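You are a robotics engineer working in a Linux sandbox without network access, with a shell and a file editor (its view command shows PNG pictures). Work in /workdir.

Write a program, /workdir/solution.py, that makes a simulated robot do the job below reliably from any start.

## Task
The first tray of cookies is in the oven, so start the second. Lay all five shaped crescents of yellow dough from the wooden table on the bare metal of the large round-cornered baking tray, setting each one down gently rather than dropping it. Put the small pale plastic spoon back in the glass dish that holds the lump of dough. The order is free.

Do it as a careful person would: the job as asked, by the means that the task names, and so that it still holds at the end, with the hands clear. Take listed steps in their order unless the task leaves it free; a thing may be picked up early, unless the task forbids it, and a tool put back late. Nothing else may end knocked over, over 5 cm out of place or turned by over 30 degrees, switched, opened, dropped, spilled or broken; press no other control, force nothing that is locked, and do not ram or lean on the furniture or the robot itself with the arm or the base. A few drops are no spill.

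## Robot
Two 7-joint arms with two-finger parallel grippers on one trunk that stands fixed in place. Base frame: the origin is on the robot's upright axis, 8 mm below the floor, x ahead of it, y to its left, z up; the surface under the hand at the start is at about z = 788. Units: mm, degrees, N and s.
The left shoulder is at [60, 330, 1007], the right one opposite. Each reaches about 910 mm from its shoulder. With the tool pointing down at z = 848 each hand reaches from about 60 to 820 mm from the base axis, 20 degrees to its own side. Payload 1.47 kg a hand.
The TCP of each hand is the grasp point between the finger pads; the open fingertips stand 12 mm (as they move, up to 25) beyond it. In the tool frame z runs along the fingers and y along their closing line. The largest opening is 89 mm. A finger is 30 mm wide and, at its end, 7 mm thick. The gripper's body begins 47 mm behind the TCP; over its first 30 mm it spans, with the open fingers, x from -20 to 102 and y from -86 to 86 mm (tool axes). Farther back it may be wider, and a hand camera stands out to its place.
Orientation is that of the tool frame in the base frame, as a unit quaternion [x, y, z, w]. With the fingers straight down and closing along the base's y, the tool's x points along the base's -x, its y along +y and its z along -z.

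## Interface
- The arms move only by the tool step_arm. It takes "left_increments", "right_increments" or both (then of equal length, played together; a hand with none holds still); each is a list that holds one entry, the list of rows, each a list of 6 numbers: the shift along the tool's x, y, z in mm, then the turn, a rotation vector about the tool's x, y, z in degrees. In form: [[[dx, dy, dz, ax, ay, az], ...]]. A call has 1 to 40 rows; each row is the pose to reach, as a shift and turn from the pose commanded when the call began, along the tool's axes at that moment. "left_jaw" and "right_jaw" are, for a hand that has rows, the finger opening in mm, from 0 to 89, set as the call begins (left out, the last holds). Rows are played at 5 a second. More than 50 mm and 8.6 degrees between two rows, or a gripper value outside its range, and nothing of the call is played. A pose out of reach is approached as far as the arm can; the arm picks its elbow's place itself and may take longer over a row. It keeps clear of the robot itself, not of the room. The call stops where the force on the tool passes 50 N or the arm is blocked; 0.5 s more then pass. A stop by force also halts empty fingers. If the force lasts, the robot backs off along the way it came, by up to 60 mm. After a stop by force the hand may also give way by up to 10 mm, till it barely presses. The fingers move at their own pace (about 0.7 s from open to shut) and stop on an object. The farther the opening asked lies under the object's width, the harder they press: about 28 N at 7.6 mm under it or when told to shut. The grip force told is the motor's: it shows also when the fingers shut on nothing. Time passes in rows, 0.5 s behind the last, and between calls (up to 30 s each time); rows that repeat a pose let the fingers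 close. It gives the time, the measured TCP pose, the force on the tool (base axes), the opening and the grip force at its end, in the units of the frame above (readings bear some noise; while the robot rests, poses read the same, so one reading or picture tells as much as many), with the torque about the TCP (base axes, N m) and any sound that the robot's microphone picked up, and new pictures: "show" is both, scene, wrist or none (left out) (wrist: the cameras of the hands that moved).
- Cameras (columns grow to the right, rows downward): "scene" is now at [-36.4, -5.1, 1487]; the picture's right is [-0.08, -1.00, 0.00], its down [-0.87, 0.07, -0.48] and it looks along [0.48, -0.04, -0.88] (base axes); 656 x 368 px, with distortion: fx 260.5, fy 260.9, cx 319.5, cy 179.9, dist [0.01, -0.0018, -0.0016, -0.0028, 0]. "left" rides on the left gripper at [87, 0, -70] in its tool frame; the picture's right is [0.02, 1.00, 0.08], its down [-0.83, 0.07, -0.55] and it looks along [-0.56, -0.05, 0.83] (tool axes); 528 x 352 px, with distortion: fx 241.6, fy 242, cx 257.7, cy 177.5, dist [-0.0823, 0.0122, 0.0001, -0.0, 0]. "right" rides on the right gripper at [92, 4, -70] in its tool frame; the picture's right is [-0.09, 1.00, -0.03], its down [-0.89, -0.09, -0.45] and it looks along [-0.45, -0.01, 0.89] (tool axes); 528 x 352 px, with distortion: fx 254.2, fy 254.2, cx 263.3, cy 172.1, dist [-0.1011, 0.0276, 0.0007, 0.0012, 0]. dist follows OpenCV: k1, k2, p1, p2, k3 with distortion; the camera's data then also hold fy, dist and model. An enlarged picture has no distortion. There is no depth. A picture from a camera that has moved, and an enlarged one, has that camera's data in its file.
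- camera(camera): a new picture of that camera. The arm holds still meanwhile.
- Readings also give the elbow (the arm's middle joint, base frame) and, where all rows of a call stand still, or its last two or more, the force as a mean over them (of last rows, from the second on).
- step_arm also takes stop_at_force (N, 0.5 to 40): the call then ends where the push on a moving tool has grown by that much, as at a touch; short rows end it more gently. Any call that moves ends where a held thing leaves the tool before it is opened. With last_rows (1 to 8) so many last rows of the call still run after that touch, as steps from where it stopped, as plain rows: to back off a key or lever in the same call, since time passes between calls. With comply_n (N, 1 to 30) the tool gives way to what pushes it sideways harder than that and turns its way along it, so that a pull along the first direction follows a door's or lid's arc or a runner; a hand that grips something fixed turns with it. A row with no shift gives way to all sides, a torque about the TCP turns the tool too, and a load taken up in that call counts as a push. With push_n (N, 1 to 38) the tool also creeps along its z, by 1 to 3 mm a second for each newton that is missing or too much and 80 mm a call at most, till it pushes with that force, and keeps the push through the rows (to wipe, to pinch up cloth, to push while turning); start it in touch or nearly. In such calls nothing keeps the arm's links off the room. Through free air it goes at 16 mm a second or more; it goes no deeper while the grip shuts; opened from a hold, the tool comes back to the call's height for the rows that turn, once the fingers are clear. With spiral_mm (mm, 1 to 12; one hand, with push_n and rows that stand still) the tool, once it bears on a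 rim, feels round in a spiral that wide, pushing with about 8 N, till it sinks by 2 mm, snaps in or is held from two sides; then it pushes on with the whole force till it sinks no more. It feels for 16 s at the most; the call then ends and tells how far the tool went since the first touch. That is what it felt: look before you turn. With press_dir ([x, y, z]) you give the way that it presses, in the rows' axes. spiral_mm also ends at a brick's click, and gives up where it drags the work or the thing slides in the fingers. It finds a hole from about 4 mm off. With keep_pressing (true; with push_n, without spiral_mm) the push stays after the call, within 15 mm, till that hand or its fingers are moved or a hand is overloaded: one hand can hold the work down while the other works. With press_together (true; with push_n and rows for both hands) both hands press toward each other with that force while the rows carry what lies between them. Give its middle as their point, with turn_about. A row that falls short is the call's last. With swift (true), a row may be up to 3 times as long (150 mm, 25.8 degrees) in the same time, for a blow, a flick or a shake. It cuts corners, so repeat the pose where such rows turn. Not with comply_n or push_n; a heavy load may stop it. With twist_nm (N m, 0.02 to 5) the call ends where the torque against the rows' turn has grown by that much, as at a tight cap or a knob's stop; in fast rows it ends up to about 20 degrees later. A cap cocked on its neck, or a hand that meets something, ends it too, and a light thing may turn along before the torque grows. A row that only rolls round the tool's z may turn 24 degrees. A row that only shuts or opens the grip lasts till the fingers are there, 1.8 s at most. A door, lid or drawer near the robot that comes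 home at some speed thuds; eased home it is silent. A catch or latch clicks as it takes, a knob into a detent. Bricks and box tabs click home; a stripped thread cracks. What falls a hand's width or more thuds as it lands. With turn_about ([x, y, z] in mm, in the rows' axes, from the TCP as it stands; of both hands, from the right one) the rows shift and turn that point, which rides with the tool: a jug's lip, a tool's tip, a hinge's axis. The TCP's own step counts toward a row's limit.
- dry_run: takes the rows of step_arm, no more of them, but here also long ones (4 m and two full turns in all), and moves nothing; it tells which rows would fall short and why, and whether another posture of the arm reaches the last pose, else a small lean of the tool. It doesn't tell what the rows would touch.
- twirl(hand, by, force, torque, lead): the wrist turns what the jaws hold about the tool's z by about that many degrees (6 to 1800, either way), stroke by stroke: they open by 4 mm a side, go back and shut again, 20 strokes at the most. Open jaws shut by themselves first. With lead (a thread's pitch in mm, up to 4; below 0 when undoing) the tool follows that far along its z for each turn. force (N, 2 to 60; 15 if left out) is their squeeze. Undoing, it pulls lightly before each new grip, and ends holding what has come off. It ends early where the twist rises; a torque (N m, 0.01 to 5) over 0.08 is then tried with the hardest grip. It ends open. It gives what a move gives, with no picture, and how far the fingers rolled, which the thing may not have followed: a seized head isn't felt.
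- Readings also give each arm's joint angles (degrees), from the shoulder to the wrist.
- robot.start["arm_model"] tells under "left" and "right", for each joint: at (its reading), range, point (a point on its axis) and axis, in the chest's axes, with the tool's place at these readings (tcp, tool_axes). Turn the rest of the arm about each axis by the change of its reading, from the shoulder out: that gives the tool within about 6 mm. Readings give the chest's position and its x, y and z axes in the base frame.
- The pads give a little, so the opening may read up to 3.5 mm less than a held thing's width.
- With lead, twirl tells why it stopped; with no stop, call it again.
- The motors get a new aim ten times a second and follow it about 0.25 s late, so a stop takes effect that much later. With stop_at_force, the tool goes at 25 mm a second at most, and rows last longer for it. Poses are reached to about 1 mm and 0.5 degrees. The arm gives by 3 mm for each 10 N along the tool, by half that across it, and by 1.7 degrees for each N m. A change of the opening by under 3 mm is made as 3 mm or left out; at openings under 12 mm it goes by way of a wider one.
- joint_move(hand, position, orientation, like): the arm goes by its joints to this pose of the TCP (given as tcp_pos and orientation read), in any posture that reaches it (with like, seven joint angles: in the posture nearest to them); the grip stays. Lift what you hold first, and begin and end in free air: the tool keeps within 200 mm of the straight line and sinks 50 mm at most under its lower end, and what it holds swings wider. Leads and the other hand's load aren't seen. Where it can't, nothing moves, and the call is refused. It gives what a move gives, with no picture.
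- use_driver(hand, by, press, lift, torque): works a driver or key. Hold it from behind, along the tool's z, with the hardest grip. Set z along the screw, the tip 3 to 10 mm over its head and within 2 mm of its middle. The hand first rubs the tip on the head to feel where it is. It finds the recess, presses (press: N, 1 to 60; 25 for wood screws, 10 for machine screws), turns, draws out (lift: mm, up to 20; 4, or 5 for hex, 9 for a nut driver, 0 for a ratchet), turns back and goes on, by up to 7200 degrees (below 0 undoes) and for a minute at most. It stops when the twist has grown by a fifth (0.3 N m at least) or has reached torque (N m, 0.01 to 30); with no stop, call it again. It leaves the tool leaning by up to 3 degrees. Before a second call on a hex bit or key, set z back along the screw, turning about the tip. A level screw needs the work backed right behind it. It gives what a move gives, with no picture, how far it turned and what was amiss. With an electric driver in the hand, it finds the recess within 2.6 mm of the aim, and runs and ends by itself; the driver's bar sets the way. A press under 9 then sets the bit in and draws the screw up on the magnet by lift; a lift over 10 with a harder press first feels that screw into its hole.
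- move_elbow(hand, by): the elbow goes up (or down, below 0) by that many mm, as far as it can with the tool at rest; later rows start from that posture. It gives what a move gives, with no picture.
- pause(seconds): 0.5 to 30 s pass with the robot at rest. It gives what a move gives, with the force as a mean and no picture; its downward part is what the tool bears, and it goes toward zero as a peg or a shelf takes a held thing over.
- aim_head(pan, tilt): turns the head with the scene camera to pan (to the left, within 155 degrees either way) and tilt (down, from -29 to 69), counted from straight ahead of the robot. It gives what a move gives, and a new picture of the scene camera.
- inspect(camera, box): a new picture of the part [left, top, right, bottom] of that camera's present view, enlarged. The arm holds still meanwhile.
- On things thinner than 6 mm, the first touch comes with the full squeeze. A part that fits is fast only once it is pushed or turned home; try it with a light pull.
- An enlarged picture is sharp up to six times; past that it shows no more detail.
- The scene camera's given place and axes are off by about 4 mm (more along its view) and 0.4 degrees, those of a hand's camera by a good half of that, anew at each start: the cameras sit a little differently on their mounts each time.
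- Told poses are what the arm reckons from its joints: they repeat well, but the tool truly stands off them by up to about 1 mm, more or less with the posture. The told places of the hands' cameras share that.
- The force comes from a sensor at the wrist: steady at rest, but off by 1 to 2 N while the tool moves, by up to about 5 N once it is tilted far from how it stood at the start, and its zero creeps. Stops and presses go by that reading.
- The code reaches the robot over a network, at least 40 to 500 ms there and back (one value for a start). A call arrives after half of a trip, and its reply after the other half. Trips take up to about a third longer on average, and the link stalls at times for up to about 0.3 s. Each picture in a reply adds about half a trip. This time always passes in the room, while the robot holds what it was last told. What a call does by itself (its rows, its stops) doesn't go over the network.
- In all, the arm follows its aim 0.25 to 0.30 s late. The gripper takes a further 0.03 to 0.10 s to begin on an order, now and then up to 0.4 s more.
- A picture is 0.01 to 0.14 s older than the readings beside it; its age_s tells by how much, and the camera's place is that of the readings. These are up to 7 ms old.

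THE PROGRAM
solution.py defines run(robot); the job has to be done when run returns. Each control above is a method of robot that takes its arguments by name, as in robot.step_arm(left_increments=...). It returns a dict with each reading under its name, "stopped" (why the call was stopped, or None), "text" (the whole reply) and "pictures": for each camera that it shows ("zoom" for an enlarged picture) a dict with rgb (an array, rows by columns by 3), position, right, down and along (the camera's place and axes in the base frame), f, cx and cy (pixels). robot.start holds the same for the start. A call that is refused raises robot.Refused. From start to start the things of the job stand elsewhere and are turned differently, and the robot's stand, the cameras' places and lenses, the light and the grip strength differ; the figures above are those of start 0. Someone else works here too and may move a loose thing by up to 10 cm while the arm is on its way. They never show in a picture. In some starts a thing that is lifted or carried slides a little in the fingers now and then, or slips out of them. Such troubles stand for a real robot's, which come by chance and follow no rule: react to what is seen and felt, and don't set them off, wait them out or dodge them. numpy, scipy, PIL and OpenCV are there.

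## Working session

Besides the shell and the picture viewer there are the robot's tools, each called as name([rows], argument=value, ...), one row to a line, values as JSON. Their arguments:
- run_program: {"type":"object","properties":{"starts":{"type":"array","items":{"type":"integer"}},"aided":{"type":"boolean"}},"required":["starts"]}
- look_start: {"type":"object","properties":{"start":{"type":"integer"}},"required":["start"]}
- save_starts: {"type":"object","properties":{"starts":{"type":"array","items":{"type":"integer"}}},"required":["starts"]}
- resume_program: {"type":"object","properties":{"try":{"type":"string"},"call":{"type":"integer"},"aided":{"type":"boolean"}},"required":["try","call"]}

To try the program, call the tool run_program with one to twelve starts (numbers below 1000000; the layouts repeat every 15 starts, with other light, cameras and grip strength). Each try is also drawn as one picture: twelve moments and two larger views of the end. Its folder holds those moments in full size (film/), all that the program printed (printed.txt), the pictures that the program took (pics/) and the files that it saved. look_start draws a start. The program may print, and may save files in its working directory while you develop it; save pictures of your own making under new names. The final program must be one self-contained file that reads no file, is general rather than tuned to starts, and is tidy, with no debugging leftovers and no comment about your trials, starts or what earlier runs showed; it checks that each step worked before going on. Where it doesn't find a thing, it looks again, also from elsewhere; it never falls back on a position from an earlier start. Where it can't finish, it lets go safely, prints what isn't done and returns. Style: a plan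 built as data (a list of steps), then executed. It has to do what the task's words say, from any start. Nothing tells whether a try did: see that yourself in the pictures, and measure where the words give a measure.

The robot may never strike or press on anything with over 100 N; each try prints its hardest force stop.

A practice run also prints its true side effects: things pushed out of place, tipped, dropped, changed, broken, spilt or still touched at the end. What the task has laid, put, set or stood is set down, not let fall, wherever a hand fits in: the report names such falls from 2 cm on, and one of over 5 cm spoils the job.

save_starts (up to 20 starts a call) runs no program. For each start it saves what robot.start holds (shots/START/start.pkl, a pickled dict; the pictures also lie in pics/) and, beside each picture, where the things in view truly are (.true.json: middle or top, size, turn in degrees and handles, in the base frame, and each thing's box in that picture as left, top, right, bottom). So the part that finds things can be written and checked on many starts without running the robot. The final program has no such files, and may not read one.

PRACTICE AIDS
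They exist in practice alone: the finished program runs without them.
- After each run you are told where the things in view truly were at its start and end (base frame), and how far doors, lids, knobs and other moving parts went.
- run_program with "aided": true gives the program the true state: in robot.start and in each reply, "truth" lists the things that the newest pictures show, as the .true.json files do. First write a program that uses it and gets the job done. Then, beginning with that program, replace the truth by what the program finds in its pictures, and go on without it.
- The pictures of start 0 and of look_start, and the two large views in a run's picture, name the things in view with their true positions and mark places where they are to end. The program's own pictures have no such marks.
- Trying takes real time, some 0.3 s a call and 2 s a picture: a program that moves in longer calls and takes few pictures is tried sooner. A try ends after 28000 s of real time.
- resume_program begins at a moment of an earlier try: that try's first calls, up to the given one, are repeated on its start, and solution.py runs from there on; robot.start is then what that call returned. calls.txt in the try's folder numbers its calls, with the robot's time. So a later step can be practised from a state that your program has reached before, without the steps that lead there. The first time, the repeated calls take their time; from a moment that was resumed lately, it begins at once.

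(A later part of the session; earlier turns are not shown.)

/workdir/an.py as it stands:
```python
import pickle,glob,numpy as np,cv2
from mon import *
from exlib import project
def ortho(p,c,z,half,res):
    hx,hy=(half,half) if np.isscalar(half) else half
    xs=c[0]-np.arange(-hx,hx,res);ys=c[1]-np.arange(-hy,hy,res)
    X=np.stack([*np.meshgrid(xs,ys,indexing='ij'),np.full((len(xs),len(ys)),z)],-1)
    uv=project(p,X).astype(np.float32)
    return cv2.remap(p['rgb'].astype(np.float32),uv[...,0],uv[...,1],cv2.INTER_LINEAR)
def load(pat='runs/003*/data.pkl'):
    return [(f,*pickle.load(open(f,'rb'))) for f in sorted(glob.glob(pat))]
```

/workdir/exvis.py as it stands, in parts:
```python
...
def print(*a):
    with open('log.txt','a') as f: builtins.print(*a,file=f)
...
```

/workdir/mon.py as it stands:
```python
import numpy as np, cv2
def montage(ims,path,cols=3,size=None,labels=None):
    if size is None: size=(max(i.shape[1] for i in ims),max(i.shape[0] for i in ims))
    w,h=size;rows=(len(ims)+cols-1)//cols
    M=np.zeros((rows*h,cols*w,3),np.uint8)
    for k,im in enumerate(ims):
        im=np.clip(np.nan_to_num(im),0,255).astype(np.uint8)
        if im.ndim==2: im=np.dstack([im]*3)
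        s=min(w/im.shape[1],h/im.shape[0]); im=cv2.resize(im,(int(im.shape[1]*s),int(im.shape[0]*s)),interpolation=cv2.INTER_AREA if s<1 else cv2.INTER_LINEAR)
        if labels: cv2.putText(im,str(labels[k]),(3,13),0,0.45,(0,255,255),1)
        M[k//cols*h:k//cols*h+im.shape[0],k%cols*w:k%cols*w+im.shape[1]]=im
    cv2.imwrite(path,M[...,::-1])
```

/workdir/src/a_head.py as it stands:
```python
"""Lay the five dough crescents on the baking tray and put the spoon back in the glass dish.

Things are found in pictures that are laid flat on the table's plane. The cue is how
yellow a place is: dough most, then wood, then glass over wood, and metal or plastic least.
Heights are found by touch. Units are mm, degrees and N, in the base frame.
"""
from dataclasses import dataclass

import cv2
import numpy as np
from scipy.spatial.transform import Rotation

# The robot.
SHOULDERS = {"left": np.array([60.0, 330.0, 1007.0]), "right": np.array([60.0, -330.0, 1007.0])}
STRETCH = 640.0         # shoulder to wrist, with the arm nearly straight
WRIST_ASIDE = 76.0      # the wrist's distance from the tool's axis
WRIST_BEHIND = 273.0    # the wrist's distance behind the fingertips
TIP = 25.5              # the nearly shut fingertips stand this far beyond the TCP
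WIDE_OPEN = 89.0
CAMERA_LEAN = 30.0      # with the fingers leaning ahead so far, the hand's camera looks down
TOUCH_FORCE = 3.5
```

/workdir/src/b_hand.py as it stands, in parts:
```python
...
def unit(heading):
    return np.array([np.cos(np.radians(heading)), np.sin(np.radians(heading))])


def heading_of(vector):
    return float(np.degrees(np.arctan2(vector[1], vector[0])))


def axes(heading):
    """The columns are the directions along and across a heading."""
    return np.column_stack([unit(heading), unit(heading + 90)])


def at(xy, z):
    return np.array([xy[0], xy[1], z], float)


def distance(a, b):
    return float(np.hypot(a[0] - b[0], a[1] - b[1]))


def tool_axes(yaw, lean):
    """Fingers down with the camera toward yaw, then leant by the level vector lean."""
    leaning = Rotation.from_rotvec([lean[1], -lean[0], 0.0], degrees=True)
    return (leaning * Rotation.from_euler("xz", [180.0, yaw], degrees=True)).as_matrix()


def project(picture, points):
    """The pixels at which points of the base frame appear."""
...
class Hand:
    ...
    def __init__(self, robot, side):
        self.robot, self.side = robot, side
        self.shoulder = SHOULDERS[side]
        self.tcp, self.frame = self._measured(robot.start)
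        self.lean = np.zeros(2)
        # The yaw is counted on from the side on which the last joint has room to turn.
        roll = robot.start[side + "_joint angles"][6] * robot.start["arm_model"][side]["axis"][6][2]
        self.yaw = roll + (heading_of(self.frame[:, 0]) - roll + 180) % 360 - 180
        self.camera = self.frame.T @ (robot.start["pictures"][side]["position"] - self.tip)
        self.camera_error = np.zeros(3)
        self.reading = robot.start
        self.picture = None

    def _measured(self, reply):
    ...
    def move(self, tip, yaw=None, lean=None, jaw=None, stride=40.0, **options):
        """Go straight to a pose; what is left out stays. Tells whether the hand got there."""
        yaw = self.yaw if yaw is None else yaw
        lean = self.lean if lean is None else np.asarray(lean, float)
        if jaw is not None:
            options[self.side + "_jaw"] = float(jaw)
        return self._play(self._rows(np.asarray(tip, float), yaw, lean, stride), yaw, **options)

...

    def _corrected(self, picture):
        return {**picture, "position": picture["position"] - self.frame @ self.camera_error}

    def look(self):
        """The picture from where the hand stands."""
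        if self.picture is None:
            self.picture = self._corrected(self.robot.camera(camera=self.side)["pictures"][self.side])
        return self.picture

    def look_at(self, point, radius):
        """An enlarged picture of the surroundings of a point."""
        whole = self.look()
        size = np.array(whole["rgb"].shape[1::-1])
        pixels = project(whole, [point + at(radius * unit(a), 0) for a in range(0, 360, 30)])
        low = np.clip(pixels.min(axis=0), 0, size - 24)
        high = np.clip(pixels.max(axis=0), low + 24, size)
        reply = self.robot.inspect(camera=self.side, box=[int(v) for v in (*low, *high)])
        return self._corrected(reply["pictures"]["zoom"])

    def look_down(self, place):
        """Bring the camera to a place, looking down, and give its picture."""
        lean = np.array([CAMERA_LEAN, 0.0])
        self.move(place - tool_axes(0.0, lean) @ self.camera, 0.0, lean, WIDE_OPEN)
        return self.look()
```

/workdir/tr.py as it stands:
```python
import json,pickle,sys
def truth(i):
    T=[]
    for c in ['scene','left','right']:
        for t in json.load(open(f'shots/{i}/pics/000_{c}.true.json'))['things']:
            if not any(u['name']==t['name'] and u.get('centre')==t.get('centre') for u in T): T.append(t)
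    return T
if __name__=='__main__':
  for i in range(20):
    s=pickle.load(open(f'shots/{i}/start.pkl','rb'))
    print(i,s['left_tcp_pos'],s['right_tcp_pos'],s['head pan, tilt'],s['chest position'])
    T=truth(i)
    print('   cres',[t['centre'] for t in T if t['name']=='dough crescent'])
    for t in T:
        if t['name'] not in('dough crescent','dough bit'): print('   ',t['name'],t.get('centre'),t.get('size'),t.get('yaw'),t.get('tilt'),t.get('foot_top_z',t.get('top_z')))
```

View /workdir/v/m0.png

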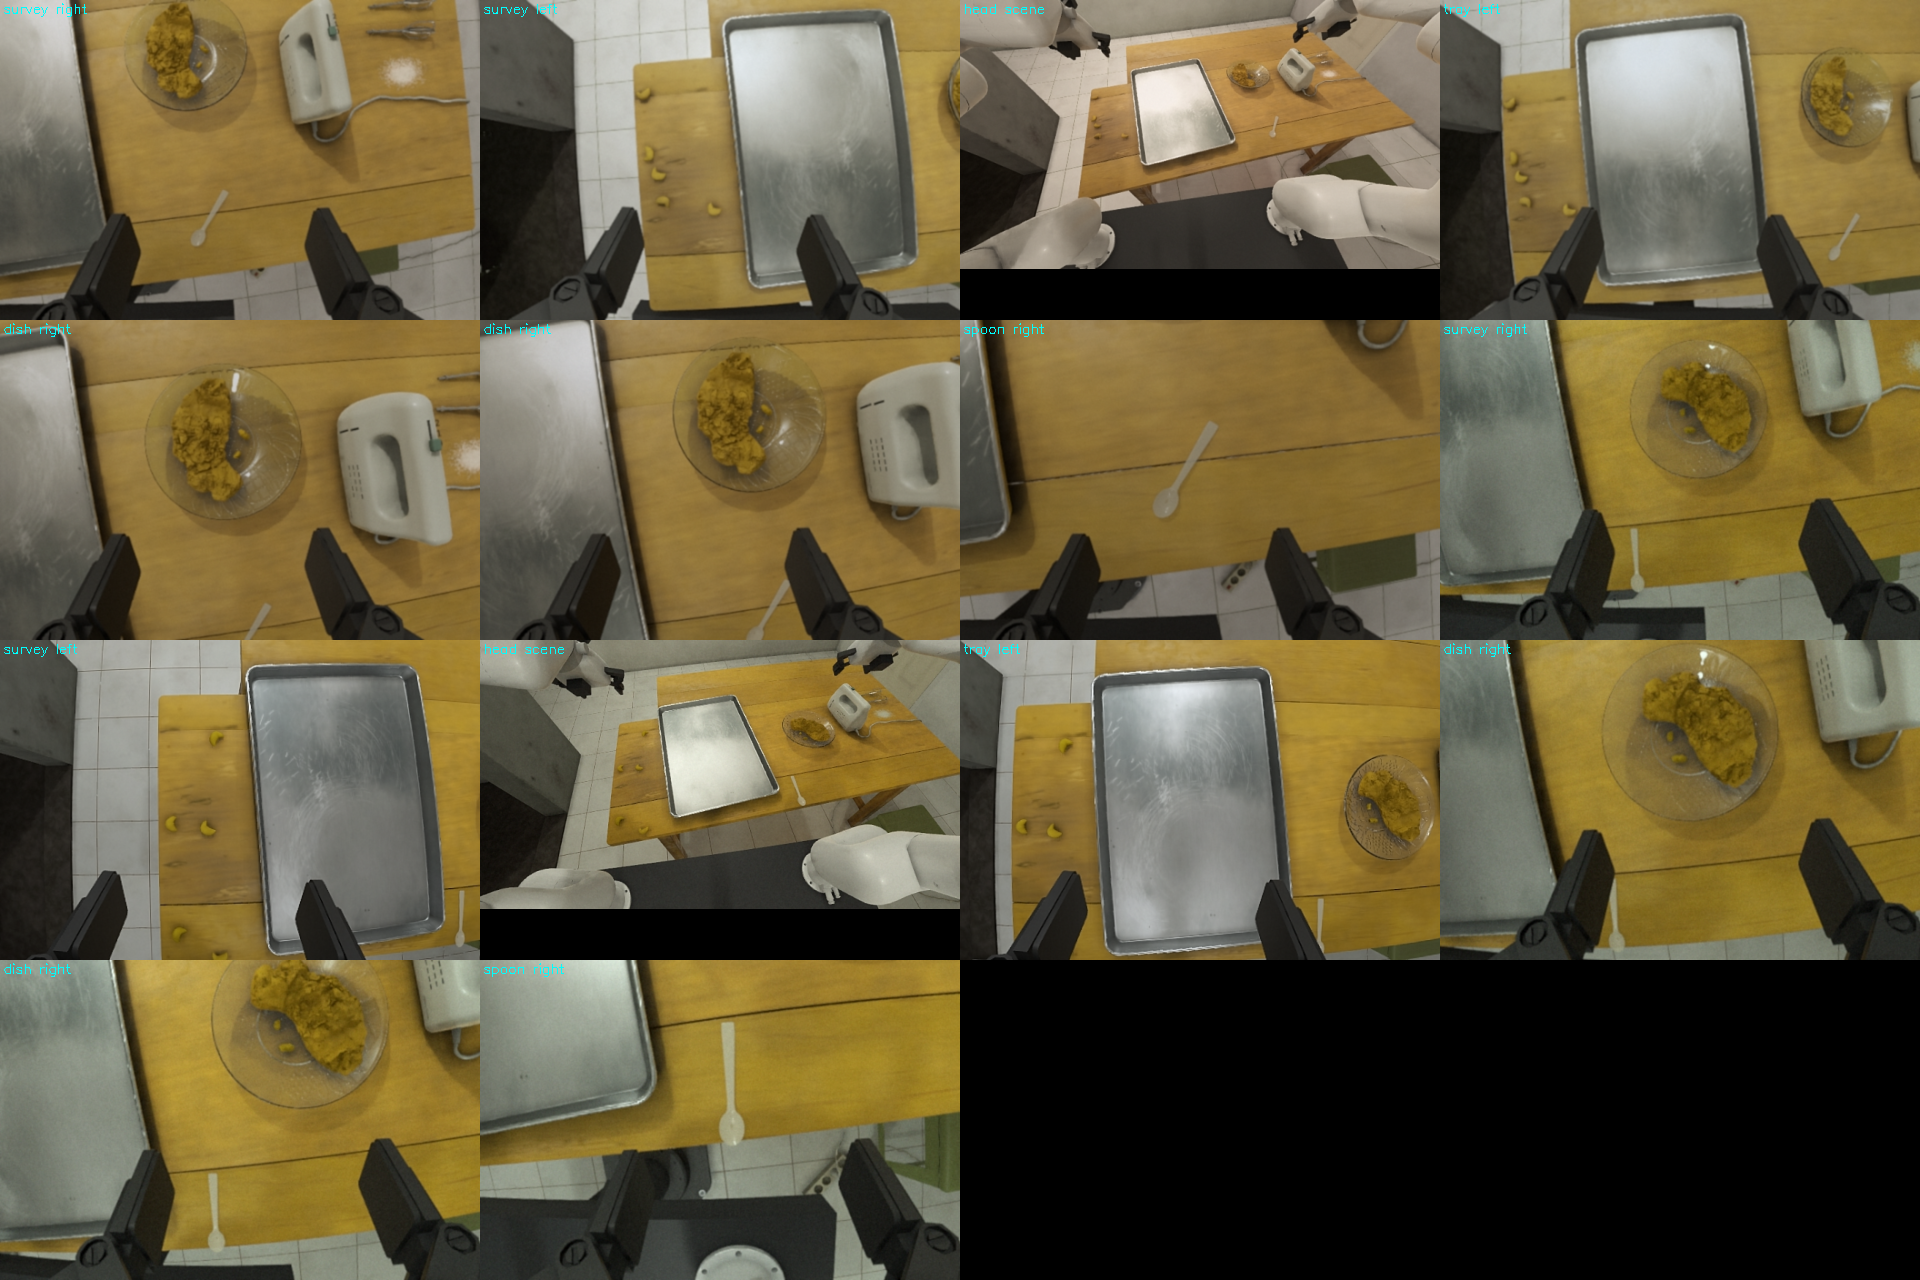

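```bash
cd /workdir && cat > src/c_see.py <<'E'


# ---------------------------------------------------------------- seeing

class Flat:
    """A picture laid flat on the level plane through a point, as a square about that point."""

    def __init__(self, picture, point, half, step):
        self.step = step
        self.xy = point[:2] + grid(half, step)
        pixels = project(picture, np.insert(self.xy, 2, point[2], axis=2)).astype(np.float32)
        smooth = cv2.GaussianBlur(picture["rgb"].astype(np.float32), (0, 0), 0.7)
        self.rgb = cv2.GaussianBlur(cv2.remap(smooth, pixels, None, cv2.INTER_LINEAR), (0, 0), 1.0)
        self.yellow = (self.rgb[..., 1] - self.rgb[..., 2]) / (self.rgb[..., 1] + 8)

    def disc(self, diameter):
        size = 2 * round(diameter / self.step / 2) + 1
        return cv2.getStructuringElement(cv2.MORPH_ELLIPSE, (size, size))


def grid(half, step):
    offsets = step * np.arange(-round(half / step), round(half / step) + 1)
    return np.stack(np.meshgrid(offsets, offsets), axis=-1)


@dataclass
class Crescent:
    points: np.ndarray  # the places that it covers
    level: float        # the yellowness at its edge
    contrast: float     # how much yellower it is than what lies round it

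    @property
    def centre(self):
        return self.points.mean(axis=0)

    @property
    def widths(self):
        """Its least and its greatest width."""
        spans = np.ptp(self.points @ unit(np.arange(0, 180, 5)), axis=0)
        return spans.min(), spans.max()

    @property
    def heading(self):
        """The way from horn to horn that has the hollow side on its left."""
        hull = cv2.convexHull(self.points.astype(np.float32))[:, 0]
        sides = hull - np.roll(hull, -1, axis=0)
        return heading_of(sides[np.argmax(np.hypot(*sides.T))])


def crescents_in(flat):
    """The yellow patches of about a crescent's size, the clearest first."""
    slope = np.hypot(*np.gradient(flat.yellow))
    margin = round(8 / flat.step)
    patches = []
    for level in np.arange(0.25, 0.95, 0.02):
        mask = cv2.morphologyEx((flat.yellow > level).astype(np.uint8), cv2.MORPH_OPEN, flat.disc(4))
        _, labels, stats, _ = cv2.connectedComponentsWithStats(mask)
        for label, (left, top, width, height, area) in enumerate(stats):
            if not 250 < area * flat.step ** 2 < 850:
                continue
            box = np.s_[max(top - margin, 0):top + height + margin, max(left - margin, 0):left + width + margin]
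            inside = (labels[box] == label).astype(np.uint8)
            edge = cv2.morphologyEx(inside, cv2.MORPH_GRADIENT, np.ones((3, 3))) > 0
            around = cv2.dilate(inside, flat.disc(14)) > cv2.dilate(inside, flat.disc(6))
            yellow = flat.yellow[box]
            contrast = np.median(yellow[inside > 0]) - np.percentile(yellow[around], 80)
            patches.append((np.median(slope[box][edge]), Crescent(flat.xy[box][inside > 0], level, contrast)))
    found = []
    for _, patch in sorted(patches, key=lambda pair: -pair[0]):
        if all(distance(patch.centre, other.centre) > 18 for other in found) and 22 < patch.widths[1] < 46:
            found.append(patch)
    return sorted(found, key=lambda patch: -patch.contrast)
E
cat src/a_head.py src/b_hand.py src/c_see.py > lib.py
cat > t1.py <<'E'
from lib import *
from an import load,montage
import time
ims=[];lab=[]
for f,z0,D in load():
    for t,c,p,T in D:
        C=np.array([u['centre'][:2] for u in T if 'cres' in u['name']])
        if (t,c)==('survey','left') or t=='head':
            t0=time.time();F=Flat(p,at([560,250],z0+6),380,1.5);r=crescents_in(F)
            print(f[-16:-9],t,'%.2f'%(time.time()-t0),[(round(min(np.hypot(*(C-k.centre).T))),round(float(k.contrast),2)) for k in r[:9]])
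        if t in('hoverz',):
            ray=p['along'];c0=p['position']+ray*(z0+6-p['position'][2])/ray[2]
            uv=project(p,np.c_[C,np.full(len(C),z0+6)]);c0=C[np.argmin(np.hypot(*(uv-[264,177]).T))]
            F=Flat(p,at(c0,z0+6),40,.4);r=crescents_in(F)
            im=F.rgb.copy()
            for k in r:
                m=np.zeros(im.shape[:2],np.uint8);ij=np.round((k.points-F.xy[0,0])/F.step).astype(int);m[ij[:,1],ij[:,0]]=1
                cv2.drawContours(im,cv2.findContours(m,0,1)[0],-1,(0,0,255),1)
                a=(k.centre-F.xy[0,0])/F.step;cv2.line(im,tuple(a.astype(int)),tuple((a+40*unit(k.heading)).astype(int)),(255,0,0))
            ims.append(im);lab.append('%d %.2f %.2f'%(len(r[0].points)*.16,r[0].level,r[0].contrast) if r else '-')
montage(ims,'v/m0.png',10,(170,170),lab)
E
python t1.py
```

```text
_start1 survey 0.11 [(4, 0.13), (3, 0.11), (3, 0.11), (2, 0.1), (1, 0.07), (192, 0.06), (296, 0.03), (117, 0.01), (39, 0.01)]
_start1 head 0.08 [(7, 0.11), (7, 0.1), (5, 0.08), (5, 0.08), (5, 0.07), (221, 0.01), (244, 0.01)]
start12 survey 0.07 [(5, 0.21), (3, 0.21), (158, 0.18), (4, 0.16), (4, 0.13), (9, 0.13), (203, 0.05), (74, 0.03), (73, 0.02)]
start12 head 0.06 [(4, 0.15), (4, 0.14), (3, 0.12), (5, 0.1), (3, 0.05), (68, 0.02), (293, 0.02), (119, 0.02), (346, 0.02)]
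start18 survey 0.06 [(1, 0.16), (1, 0.13), (0, 0.12), (186, 0.09), (3, 0.08), (1, 0.08), (82, 0.02), (47, 0.02), (69, 0.01)]
start18 head 0.06 [(13, 0.11), (12, 0.11), (12, 0.1), (14, 0.07), (12, 0.06), (362, 0.02), (280, 0.02), (74, 0.01), (91, 0.01)]
_start2 survey 0.08 [(6, 0.15), (4, 0.1), (4, 0.08), (4, 0.07), (6, 0.07), (246, 0.04), (180, 0.03), (292, 0.03), (303, 0.02)]
_start2 head 0.06 [(9, 0.11), (11, 0.09), (13, 0.09), (13, 0.09), (13, 0.04), (307, 0.02), (254, 0.02), (54, 0.01), (501, 0.01)]
```

View /workdir/v/m0.png

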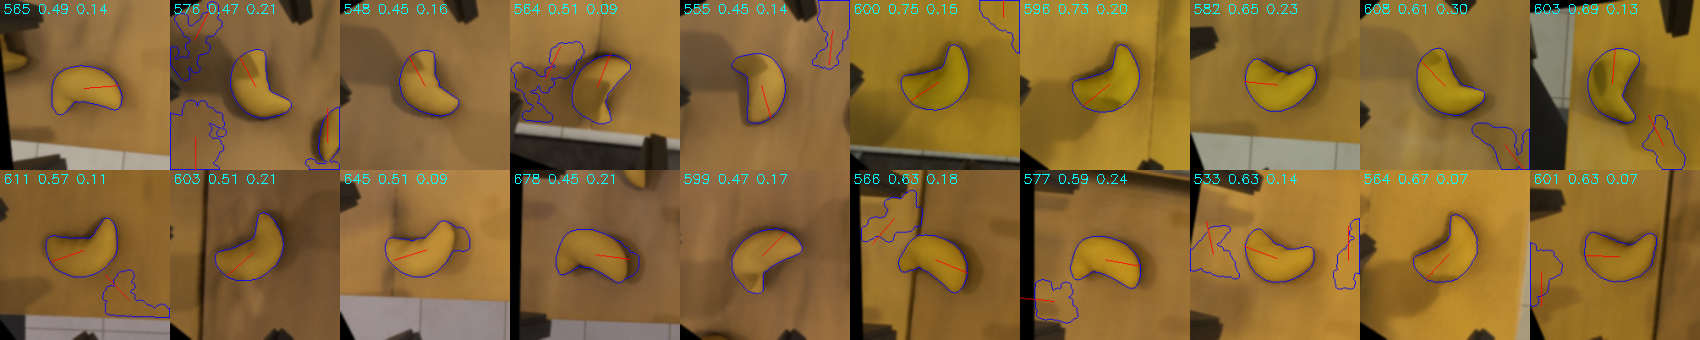

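```bash
cd /workdir && sed -i 's/np.median(slope\[box\]\[edge\])/np.log(slope[box][edge] + 1e-4).mean()/' src/c_see.py && cat >> src/c_see.py <<'E'


@dataclass
class Fit:
    """Where a shape lies, and how well it fits there."""
    centre: np.ndarray
    heading: float
    score: float

    def local(self, xy):
        return (xy - self.centre) @ axes(self.heading)

    def place(self, along, across):
        return self.centre + axes(self.heading) @ [along, across]


def fit_shape(flat, cue, shape, reach, headings):
    """Fit a shape, given as pairs of regions: in each pair the cue is to be higher in the first."""
    fits = []
    for heading in headings:
        along, across = np.moveaxis(grid(reach, flat.step) @ axes(heading), -1, 0)
        score = np.min([cv2.filter2D(cue, -1, high / high.sum() - low / low.sum(), borderType=cv2.BORDER_REPLICATE)
                        for high, low in shape(along, across)], axis=0)
        fits.append(Fit(flat.xy.reshape(-1, 2)[score.argmax()], float(heading), float(score.max())))
    return max(fits, key=lambda fit: fit.score)


def beyond_tray(along, across):
    """How far outside the tray's rim a place lies; below 0 inside."""
    return np.maximum(abs(along) - TRAY_LENGTH / 2, abs(across) - TRAY_WIDTH / 2)


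def tray_in(picture, table):
    """The tray is a grey rectangle with wood round most of it."""
    def shape(along, across):
        out = beyond_tray(along, across)
        around = (out > 0) & (out < 50)
        return [(around, out < 0), (around, (out < 0) & (out > -50))]

    flat = Flat(picture, at(TABLE_MIDDLE, table + TRAY_HEIGHT), 800, 6.0)
    return fit_shape(flat, flat.yellow, shape, 440, np.arange(-90, 90, 2))


def spoon_in(flat):
    """The spoon is a pale bar that ends both ways, with a bowl at its front."""
    def shape(along, across):
        neck = SPOON_LENGTH / 2 - 38
        out = np.minimum(np.maximum(abs(along) - SPOON_LENGTH / 2, abs(across) - 4.5),
                         np.hypot((along - neck - 19) * 0.7, across) - 13)
        around = (out > 3) & (out < 12)
        lengths = [along < -neck, (along >= -neck) & (along < neck), along >= neck]
        return [*[(part & (out < 0), part & around) for part in lengths],
                (lengths[2] & (out < 0) & (abs(across) > 6), lengths[1] & around),
                (lengths[0] & (out < 0), lengths[0] & (abs(across) < 12) & (out > 6) & (out < 16))]

    ground = cv2.morphologyEx(flat.yellow, cv2.MORPH_CLOSE, flat.disc(40))
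    pale = (ground - flat.yellow) / np.maximum(ground, 0.25)
    fit = fit_shape(flat, np.minimum(pale, 0.35) / 0.35, shape, SPOON_LENGTH / 2 + 20, np.arange(0, 360, 4))
    return fit
E
python - <<'E'
s=open('src/a_head.py').read()
s=s.replace('''TOUCH_FORCE = 3.5
''','''TOUCH_FORCE = 3.5

# The things, roughly.
TABLE_MIDDLE = np.array([560.0, -100.0])
TABLE_HEIGHT = 785.0
TRAY_LENGTH, TRAY_WIDTH, TRAY_HEIGHT, TRAY_FLOOR = 600.0, 400.0, 30.0, 3.0
DISH_RADIUS, DISH_HEIGHT = 114.0, 43.0
SPOON_LENGTH = 132.0
CRESCENTS = 5
''')
open('src/a_head.py','w').write(s)
E
cat src/a_head.py src/b_hand.py src/c_see.py > lib.py
cat > t2.py <<'E'
from lib import *
from an import load,montage
import time
ims=[];lab=[]
for f,z0,D in load():
    A=sum([d[3] for d in D],[]);get=lambda n:[u for u in A if n in u['name']][0]
    for t,c,p,T in D:
        t0=time.time()
        if t in('head','tray') or (t,c)==('survey','left'):
            r=tray_in(p,z0);u=get('tray');print(f[-16:-9],t,'tray',r.centre-u['centre'][:2],(r.heading-u['yaw'])%180-90,round(r.score,2),'%.1f'%(time.time()-t0))
        if t in('spoon','shover','spoonz') or (t,c)==('survey','right'):
            u=get('spoon');F=Flat(p,at([450,-450],z0+4),400,2) if t=='survey' else Flat(p,at(u['centre'],z0+4),110,1)
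            r=spoon_in(F);print(f[-16:-9],t,'spoon',r.centre-u['centre'][:2],(r.heading-u['yaw']+90)%180-90,round(r.score,2),'%.1f'%(time.time()-t0))
            if t=='spoonz': ims+=[F.rgb,F.yellow*300]
        if t=='dishz' and len(ims)%6==0:
            u=get('glass');F=Flat(p,at(u['centre'],z0+43),140,1);L=np.log(F.rgb[...,2]+8)
            ims+=[F.rgb,F.yellow*300,np.hypot(*np.gradient(L))*4000,np.hypot(*np.gradient(F.yellow))*12000]
montage(ims,'v/m0.png',6,(280,280))
E
python t2.py
```

```text
_start1 survey spoon [ 2. -2.] 0.0 0.81 4.7
_start1 survey tray [-5.  5.] 0.0 0.25 0.6
_start1 head tray [ 1. -1.] 0.0 0.25 0.6
_start1 tray tray [ 1. -1.] 0.0 0.23 0.6
_start1 spoon spoon [-1. -1.] 0.0 0.9 1.4
_start1 spoonz spoon [-1. -1.] 0.0 0.91 1.4
_start1 shover spoon [-2. -1.] 0.0 0.92 1.4
start12 survey spoon [7. 0.] 1.0 0.75 4.5
start12 survey tray [8. 4.] -1.0 0.36 0.7
start12 head tray [-4.  4.] -1.0 0.37 0.7
start12 tray tray [8. 4.] 1.0 0.35 0.7
start12 spoon spoon [3. 1.] 1.0 0.85 1.5
start12 spoonz spoon [3. 1.] 1.0 0.86 1.5
start12 shover spoon [10.  1.] 1.0 0.67 1.4
start18 survey spoon [ 6. -1.] -1.0 0.77 4.4
start18 survey tray [-4.  5.] -1.0 0.2 0.6
start18 head tray [14. -7.] -1.0 0.34 0.6
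start18 tray tray [ 2. -1.] -1.0 0.28 0.6
start18 spoon spoon [ 1. -1.] -1.0 0.88 1.4
start18 spoonz spoon [ 1. -1.] -1.0 0.9 1.4
start18 shover spoon [ 1. -2.] -1.0 0.88 1.4
_start2 survey spoon [-2. -7.] 3.0 0.82 4.5
_start2 survey tray [3. 7.] -1.0 0.3 0.6
_start2 head tray [  3. -11.] -1.0 0.33 0.6
_start2 tray tray [3. 1.] 1.0 0.29 0.6
_start2 spoon spoon [-1. -3.] -1.0 0.9 1.4
_start2 spoonz spoon [-1. -3.] -1.0 0.94 1.4
_start2 shover spoon [-2.  2.] -1.0 0.93 1.4
```

View /workdir/v/m0.png

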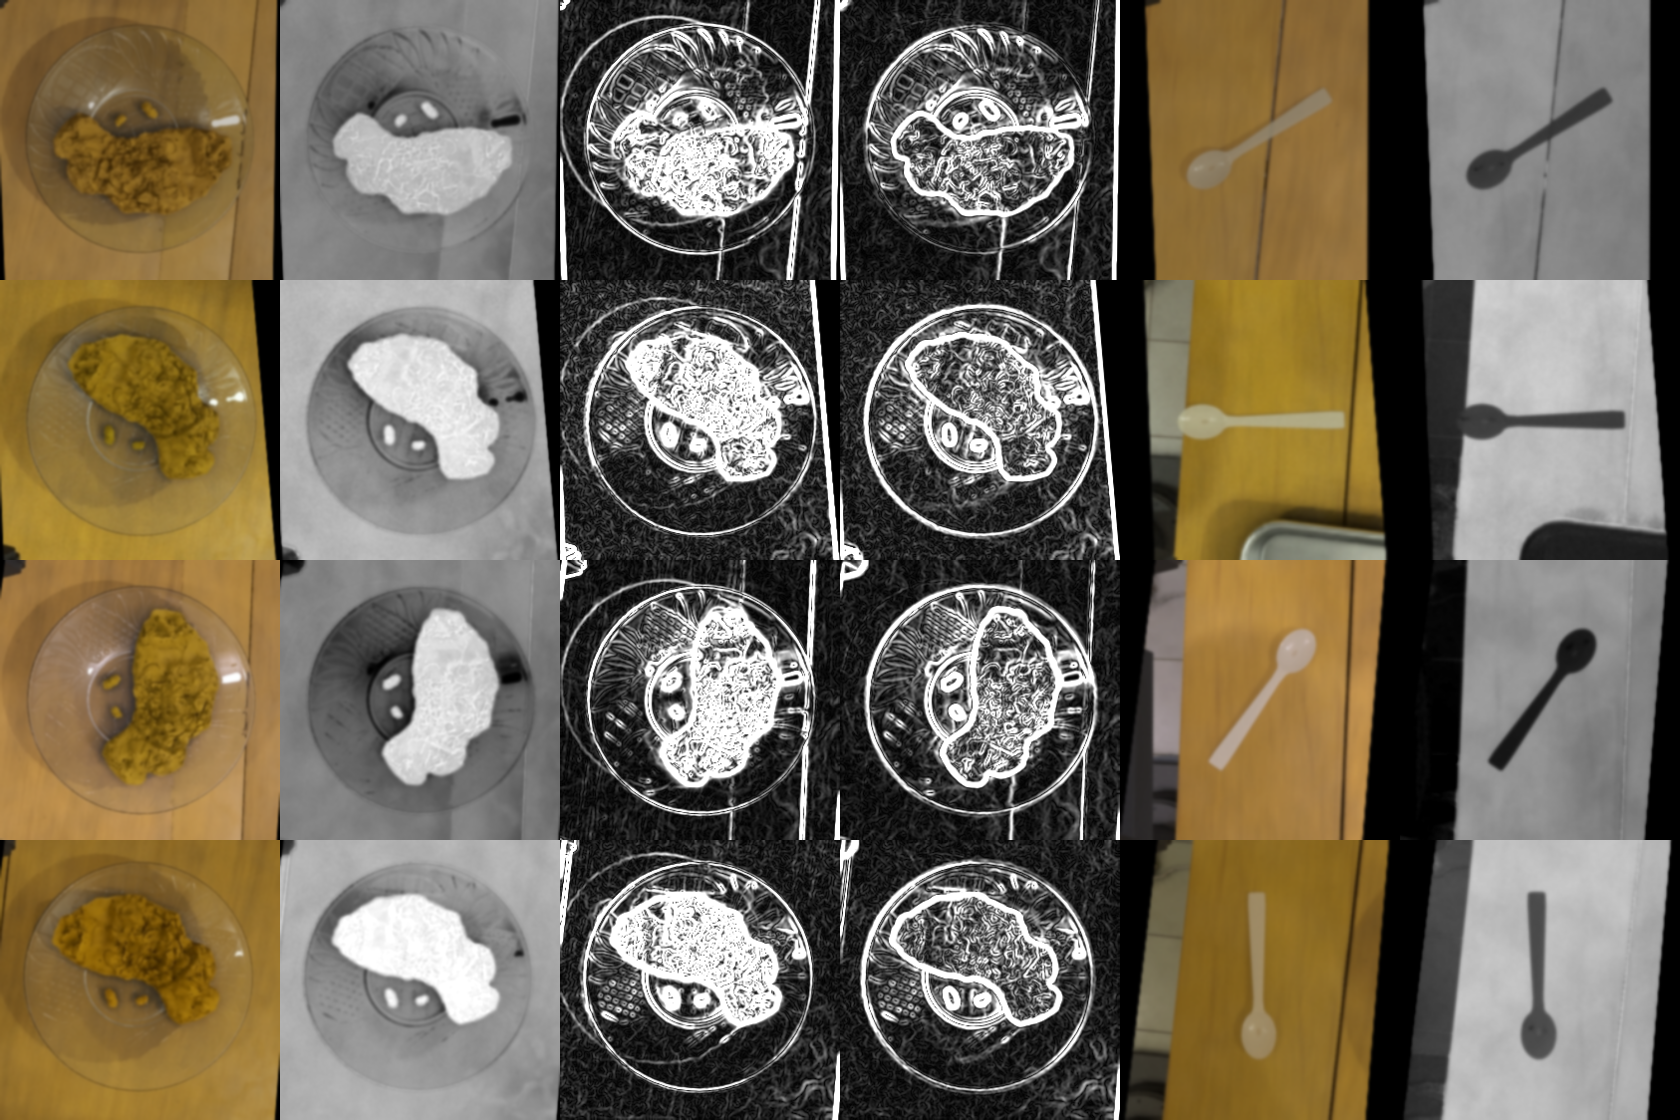

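```bash
cd /workdir && python - <<'E'
from lib import *
from tr import truth
for i in range(15):
    T=truth(i)+truth(i+15)+truth(i+30);t=[u for u in T if 'tray' in u['name']][0];F=Fit(np.array(t['centre'][:2]),(t['yaw'])%180-90,0)
    C=[]
    for u in T:
        if 'cres' in u['name'] and all(distance(u['centre'],c)>25 for c in C):C.append(np.array(u['centre'][:2]))
    C=np.array(C[:5]);Lc=F.local(C)
    d=np.hypot(*(C[:,None]-C).T)+np.eye(len(C))*999
    print(i,F.centre,F.heading,'along',Lc[:,0].min().round(),Lc[:,0].max().round(),'across',Lc[:,1].min().round(),Lc[:,1].max().round(),'gap',d.min().round(),'slot r',[round(distance(F.place(a,c),[60,330])) for a,c in((95,60),(30,60),(-35,60),(-100,-10),(-165,-10))])
E
```

```text
0 [607.   6.] 6.0 along -211.0 169.0 across 235.0 374.0 gap 62.0 slot r [684, 628, 573, 566, 520]
1 [613.  21.] 8.0 along -123.0 153.0 across 260.0 390.0 gap 52.0 slot r [681, 625, 570, 564, 519]
2 [551. -17.] 9.0 along -212.0 223.0 across 238.0 352.0 gap 66.0 slot r [637, 584, 535, 542, 505]
3 [558.  -9.] 3.0 along -262.0 169.0 across 245.0 377.0 gap 56.0 slot r [650, 594, 539, 533, 489]
4 [467. -20.] 6.0 along -165.0 225.0 across 299.0 370.0 gap 58.0 slot r [569, 518, 469, 482, 449]
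5 [578. -32.] 8.0 along -233.0 202.0 across 250.0 368.0 gap 58.0 slot r [669, 616, 566, 571, 532]
6 [567. -32.] -5.0 along -315.0 207.0 across 241.0 398.0 gap 67.0 slot r [682, 622, 563, 545, 495]
7 [606. -12.] 7.0 along -250.0 182.0 across 305.0 404.0 gap 74.0 slot r [689, 633, 580, 577, 534]
8 [ 637. -124.] 0.0 along -192.0 154.0 across 289.0 368.0 gap 51.0 slot r [779, 724, 670, 665, 621]
9 [ 596. -155.] -2.0 along -254.0 206.0 across 241.0 400.0 gap 95.0 slot r [764, 710, 658, 657, 614]
10 [567.  30.] 5.0 along -179.0 194.0 across 259.0 366.0 gap 69.0 slot r [640, 582, 526, 518, 472]
11 [ 575. -103.] -4.0 along -257.0 27.0 across 249.0 378.0 gap 87.0 slot r [722, 665, 610, 602, 555]
12 [600. -26.] 7.0 along -308.0 154.0 across 272.0 379.0 gap 75.0 slot r [689, 634, 582, 582, 540]
13 [ 594. -132.] -2.0 along -275.0 209.0 across 274.0 358.0 gap 79.0 slot r [750, 695, 642, 638, 594]
14 [618. -87.] -3.0 along -279.0 57.0 across 256.0 379.0 gap 64.0 slot r [749, 691, 635, 622, 574]
```

```bash
cd /workdir && python - <<'E'
s=open('src/b_hand.py').read()
s=s.replace('''        self.camera = self.frame.T @ (robot.start["pictures"][side]["position"] - self.tip)
        self.camera_error = np.zeros(3)
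        self.reading = robot.start
        self.picture = None
''','''        # The camera's data in the tool's axes, from the fingertips.
        picture = robot.start["pictures"][side]
        self.camera = {**picture, **{name: picture[name] @ self.frame for name in ("right", "down", "along")},
                       "position": (picture["position"] - self.tip) @ self.frame}
        self.camera_error = np.zeros(3)
        self.reading = robot.start
''')
s=s.replace('''        self.picture = None
        aim =''','''        aim =''')
i=s.index('    def _corrected')
s=s[:i]+'''    def _corrected(self, picture):
        return {**picture, "position": picture["position"] - self.frame @ self.camera_error}

    def look(self):
        """The picture from where the hand stands."""
        return self._corrected(self.robot.camera(camera=self.side)["pictures"][self.side])

    def look_at(self, point, radius):
        """An enlarged picture of the surroundings of a point."""
        size = np.array(self.camera["rgb"].shape[1::-1])
        ring = np.array([point + at(radius * unit(angle), 0) for angle in range(0, 360, 30)])
        pixels = project(self.camera, (ring - self.tip) @ self.frame)
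        low = np.clip(pixels.min(axis=0), 0, size - 24)
        high = np.clip(pixels.max(axis=0), low + 24, size)
        reply = self.robot.inspect(camera=self.side, box=[int(v) for v in (*low, *high)])
        return self._corrected(reply["pictures"]["zoom"])

    def look_down(self, place):
        """Bring the camera to a place, looking down, and give its picture."""
        lean = np.array([CAMERA_LEAN, 0.0])
        self.move(place - tool_axes(0.0, lean) @ self.camera["position"], 0.0, lean, WIDE_OPEN)
        return self.look()
'''
open('src/b_hand.py','w').write(s)
E
cat > src/c_see.py <<'E'


# ---------------------------------------------------------------- seeing

def grid(half, step):
    offsets = step * np.arange(-round(half / step), round(half / step) + 1)
    return np.stack(np.meshgrid(offsets, offsets), axis=-1)


class Flat:
    """A picture laid flat on the level plane through a point, as a square about that point."""

    def __init__(self, picture, point, half, step):
        self.step = step
        self.xy = point[:2] + grid(half, step)
        pixels = project(picture, np.insert(self.xy, 2, point[2], axis=2)).astype(np.float32)
        smooth = cv2.GaussianBlur(picture["rgb"].astype(np.float32), (0, 0), 0.7)
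        self.rgb = cv2.GaussianBlur(cv2.remap(smooth, pixels, None, cv2.INTER_LINEAR), (0, 0), 1.0)
        self.yellow = (self.rgb[..., 1] - self.rgb[..., 2]) / (self.rgb[..., 1] + 8)

    def disc(self, diameter):
        size = 2 * round(diameter / self.step / 2) + 1
        return cv2.getStructuringElement(cv2.MORPH_ELLIPSE, (size, size))


@dataclass
class Patch:
    """A piece of dough, as seen from above."""
    points: np.ndarray  # the places that it covers
    area: float
    level: float        # the yellowness at its edge
    contrast: float     # how much yellower it is than what lies round it

    @property
    def centre(self):
        return self.points.mean(axis=0)

    @property
    def spans(self):
        """Its widths in all directions."""
        return np.ptp(self.points @ unit(np.arange(0, 180, 5)), axis=0)

    @property
    def heading(self):
        """A crescent's way from horn to horn, with its hollow side on the left."""
        hull = cv2.convexHull(self.points.astype(np.float32))[:, 0]
        sides = hull - np.roll(hull, -1, axis=0)
        return heading_of(sides[np.argmax(np.hypot(*sides.T))])


def dough_in(flat, least_area, most_area):
    """The yellow patches of such a size, each cut out where its edge is sharpest; the clearest first."""
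    sharpness = np.log(np.hypot(*np.gradient(flat.yellow)) + 1e-4)
    margin = round(8 / flat.step)
    cuts = []
    for level in np.arange(0.25, 0.95, 0.02):
        mask = cv2.morphologyEx((flat.yellow > level).astype(np.uint8), cv2.MORPH_OPEN, flat.disc(4))
        _, labels, stats, _ = cv2.connectedComponentsWithStats(mask)
        for label, (left, top, width, height, count) in enumerate(stats[1:], start=1):
            area = count * flat.step ** 2
            if not least_area < area < most_area:
                continue
            box = np.s_[max(top - margin, 0):top + height + margin, max(left - margin, 0):left + width + margin]
            inside = (labels[box] == label).astype(np.uint8)
            edge = cv2.morphologyEx(inside, cv2.MORPH_GRADIENT, np.ones((3, 3))) > 0
            around = cv2.dilate(inside, flat.disc(14)) > cv2.dilate(inside, flat.disc(6))
            contrast = np.median(flat.yellow[box][inside > 0]) - np.percentile(flat.yellow[box][around], 80)
            cuts.append((sharpness[box][edge].mean(), Patch(flat.xy[box][inside > 0], area, level, contrast)))
    patches = []
    for _, patch in sorted(cuts, key=lambda cut: -cut[0]):
        if patch.contrast > 0.03 and all(distance(patch.centre, other.centre) ** 2 > least_area for other in patches):
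            patches.append(patch)
    return sorted(patches, key=lambda patch: -patch.contrast)


def crescents_in(flat):
    return [patch for patch in dough_in(flat, 250, 850) if 22 < patch.spans.max() < 46]


@dataclass
class Fit:
    """Where a shape lies, and how well it fits there."""
    centre: np.ndarray
    heading: float
    score: float

    def local(self, xy):
        return (xy - self.centre) @ axes(self.heading)

    def place(self, along, across):
        return self.centre + axes(self.heading) @ [along, across]


def fit_shape(flat, cue, shape, reach, headings):
    """Fit a shape, given as pairs of regions: in each pair the cue is to be higher in the first."""
    fits = []
    for heading in headings:
        along, across = np.moveaxis(grid(reach, flat.step) @ axes(heading), -1, 0)
        kernels = [np.float32(high / high.sum() - low / low.sum()) for high, low in shape(along, across)]
        score = np.min([cv2.filter2D(cue, -1, kernel, borderType=cv2.BORDER_CONSTANT) for kernel in kernels], axis=0)
        fits.append(Fit(flat.xy.reshape(-1, 2)[score.argmax()], float(heading), float(score.max())))
    return max(fits, key=lambda fit: fit.score)


def beyond_tray(along, across):
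    """How far outside the tray's rim a place lies; below 0 inside."""
    return np.maximum(abs(along) - TRAY_LENGTH / 2, abs(across) - TRAY_WIDTH / 2)


def tray_in(picture, table):
    """The tray is a grey rectangle with wood round most of it."""
    def shape(along, across):
        out = beyond_tray(along, across)
        around = (out > 0) & (out < 50)
        return [(around, out < 0), (around, (out < 0) & (out > -50))]

    flat = Flat(picture, at(TABLE_MIDDLE, table + TRAY_HEIGHT), 800, 8.0)
    rough = fit_shape(flat, flat.yellow, shape, 440, np.arange(-90, 90, 3))
    flat = Flat(picture, at(rough.centre, table + TRAY_HEIGHT), 460, 3.0)
    return fit_shape(flat, flat.yellow, shape, 440, rough.heading + np.arange(-2, 2.5, 0.5))


def spoon_in(flat, headings):
    """The spoon is a pale bar that ends both ways, with a bowl at its front."""
    def shape(along, across):
        end, neck = SPOON_LENGTH / 2, SPOON_LENGTH / 2 - 38
        out = np.minimum(np.maximum(abs(along) - end, abs(across) - 4.5 + along / 30),
                         np.hypot((along - (end + neck) / 2) * 0.7, across) - 13)
        inside, around = out < 0, (out > 3) & (out < 12)
        tail, waist, bowl = along < -neck, abs(along) <= neck, along > neck
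        return [(tail & inside, around & (along < -end)), (waist & inside, waist & around),
                (bowl & inside & (abs(across) > 5), bowl & around)]

    ground = cv2.morphologyEx(flat.yellow, cv2.MORPH_CLOSE, flat.disc(40))
    pale = np.minimum((ground - flat.yellow) / np.maximum(0.35 * ground, 0.08), 1.0)
    return fit_shape(flat, pale, shape, SPOON_LENGTH / 2 + 15, headings)


def dish_in(picture, near, table):
    """The dish is a ring of edges. Its heading points from the lump to the free side."""
    flat = Flat(picture, at(near, table + DISH_HEIGHT), 2 * DISH_RADIUS + 15, 1.5)
    edges = np.hypot(*np.gradient(np.log(flat.rgb[..., 2] + 8))) + 3 * np.hypot(*np.gradient(flat.yellow))

    def fit_rim(radius):
        def shape(along, across):
            out = np.hypot(along, across) - radius
            return [(abs(out) < 2, (out > 5) & (out < 12))]
        return fit_shape(flat, np.minimum(edges / 0.06, 1.0), shape, radius + 12, [0])

    rim = max((fit_rim(DISH_RADIUS * size) for size in np.arange(0.92, 1.09, 0.02)), key=lambda fit: fit.score)
    within = np.linalg.norm(flat.xy - rim.centre, axis=-1) < 0.9 * DISH_RADIUS
    lump = within & (flat.yellow >= np.percentile(flat.yellow[within], 70))
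    return Fit(rim.centre, heading_of(rim.centre - flat.xy[lump].mean(axis=0)), rim.score)
E
cat src/a_head.py src/b_hand.py src/c_see.py > lib.py
cat > t2.py <<'E'
from lib import *
from an import load,montage
import time
for f,z0,D in load():
    A=sum([d[3] for d in D],[]);get=lambda n:[u for u in A if n in u['name']][0]
    for t,c,p,T in D:
        t0=time.time()
        if t in('head','tray'):
            r=tray_in(p,z0);u=get('tray');print(f[-16:-9],t,'tray',r.centre-u['centre'][:2],(r.heading-u['yaw'])%180-90,round(r.score,2),'%.1f'%(time.time()-t0))
        if (t,c)==('survey','right'):
            u=get('spoon');F=Flat(p,at([450,-450],z0+4),400,2.5)
            r=spoon_in(F,range(0,360,6));print(f[-16:-9],t,'spoon',r.centre-u['centre'][:2],(r.heading-u['yaw']+90)%180-90,round(r.score,2),'%.1f'%(time.time()-t0))
        if t in('dish','head') or (t,c)==('survey','right'):
            t0=time.time();u=get('glass');l=dough_in(Flat(p,at([560,-450],z0+30),400,2),6000,16000)
            if not l: print('nolump',t);continue
            r=dish_in(p,l[0].centre,z0);print(f[-16:-9],t,'dish',[(int(k.area),round(float(k.contrast),2)) for k in l],(r.centre-u['centre'][:2]).round(),round((r.heading-heading_of(np.subtract(u['centre'],get('lump')['centre']))+180)%360-180),round(r.score,2),'%.1f'%(time.time()-t0))
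E
python t2.py
```

```text
_start1 survey spoon [ 1.5 -1. ] 2.0 0.87 1.0
_start1 survey dish [(12988, 0.27), (7592, 0.05), (12996, 0.03)] [-3. -5.] -7 0.43 0.1
_start1 head tray [1. 2.] 0.0 0.25 0.3
_start1 head dish [(11356, 0.19), (13272, 0.14), (9316, 0.09), (11176, 0.09)] [-396. -102.] -164 0.2 0.1
_start1 tray tray [-2.  2.] -0.5 0.24 0.3
_start1 dish dish [(12596, 0.23), (6888, 0.21), (12672, 0.05)] [-2. -0.] -15 0.48 0.1
_start1 dish dish [(12548, 0.22)] [-1.  1.] -6 0.49 0.1
start12 survey spoon [6. 0.] 1.0 0.83 1.0
start12 survey dish [(8168, 0.36), (13288, 0.31), (13872, 0.05)] [  41. -213.] 176 0.27 0.1
start12 head tray [-5.  1.] 0.0 0.39 0.3
start12 head dish [(15860, 0.24), (7664, 0.24), (8064, 0.19), (13092, 0.06)] [-2.  2.] -81 0.44 0.1
start12 tray tray [5. 1.] 0.5 0.36 0.3
start12 dish dish [(13008, 0.32), (7852, 0.05)] [0. 1.] -17 0.53 0.1
start12 dish dish [(13492, 0.33), (10944, 0.05)] [-0.  3.] -18 0.46 0.1
start18 survey spoon [ 5.5 -1.5] 1.0 0.84 1.0
start18 survey dish [(13468, 0.35), (11768, 0.06)] [1. 1.] -23 0.51 0.1
start18 head tray [13. -6.] 0.0 0.35 0.3
start18 head dish [(15764, 0.28), (7376, 0.17)] [24. -8.] 19 0.41 0.1
start18 tray tray [ 2. -3.] 0.0 0.29 0.3
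start18 dish dish [(13092, 0.36), (6044, 0.06)] [ 0. -0.] -12 0.57 0.1
start18 dish dish [(13324, 0.34), (11988, 0.05), (8048, 0.04)] [0. 3.] -13 0.62 0.1
_start2 survey spoon [-1.  -7.5] 1.0 0.86 1.0
_start2 survey dish [(13096, 0.32)] [-2. -5.] -11 0.57 0.1
_start2 head tray [  1. -11.] 0.0 0.34 0.3
_start2 head dish [(15040, 0.27), (6932, 0.19), (6400, 0.16)] [ 3. -9.] -47 0.4 0.1
_start2 tray tray [3. 2.] 0.5 0.3 0.3
_start2 dish dish [(13100, 0.34)] [-2. -3.] -17 0.6 0.1
_start2 dish dish [(13700, 0.34)] [-2. -2.] -20 0.66 0.1
```

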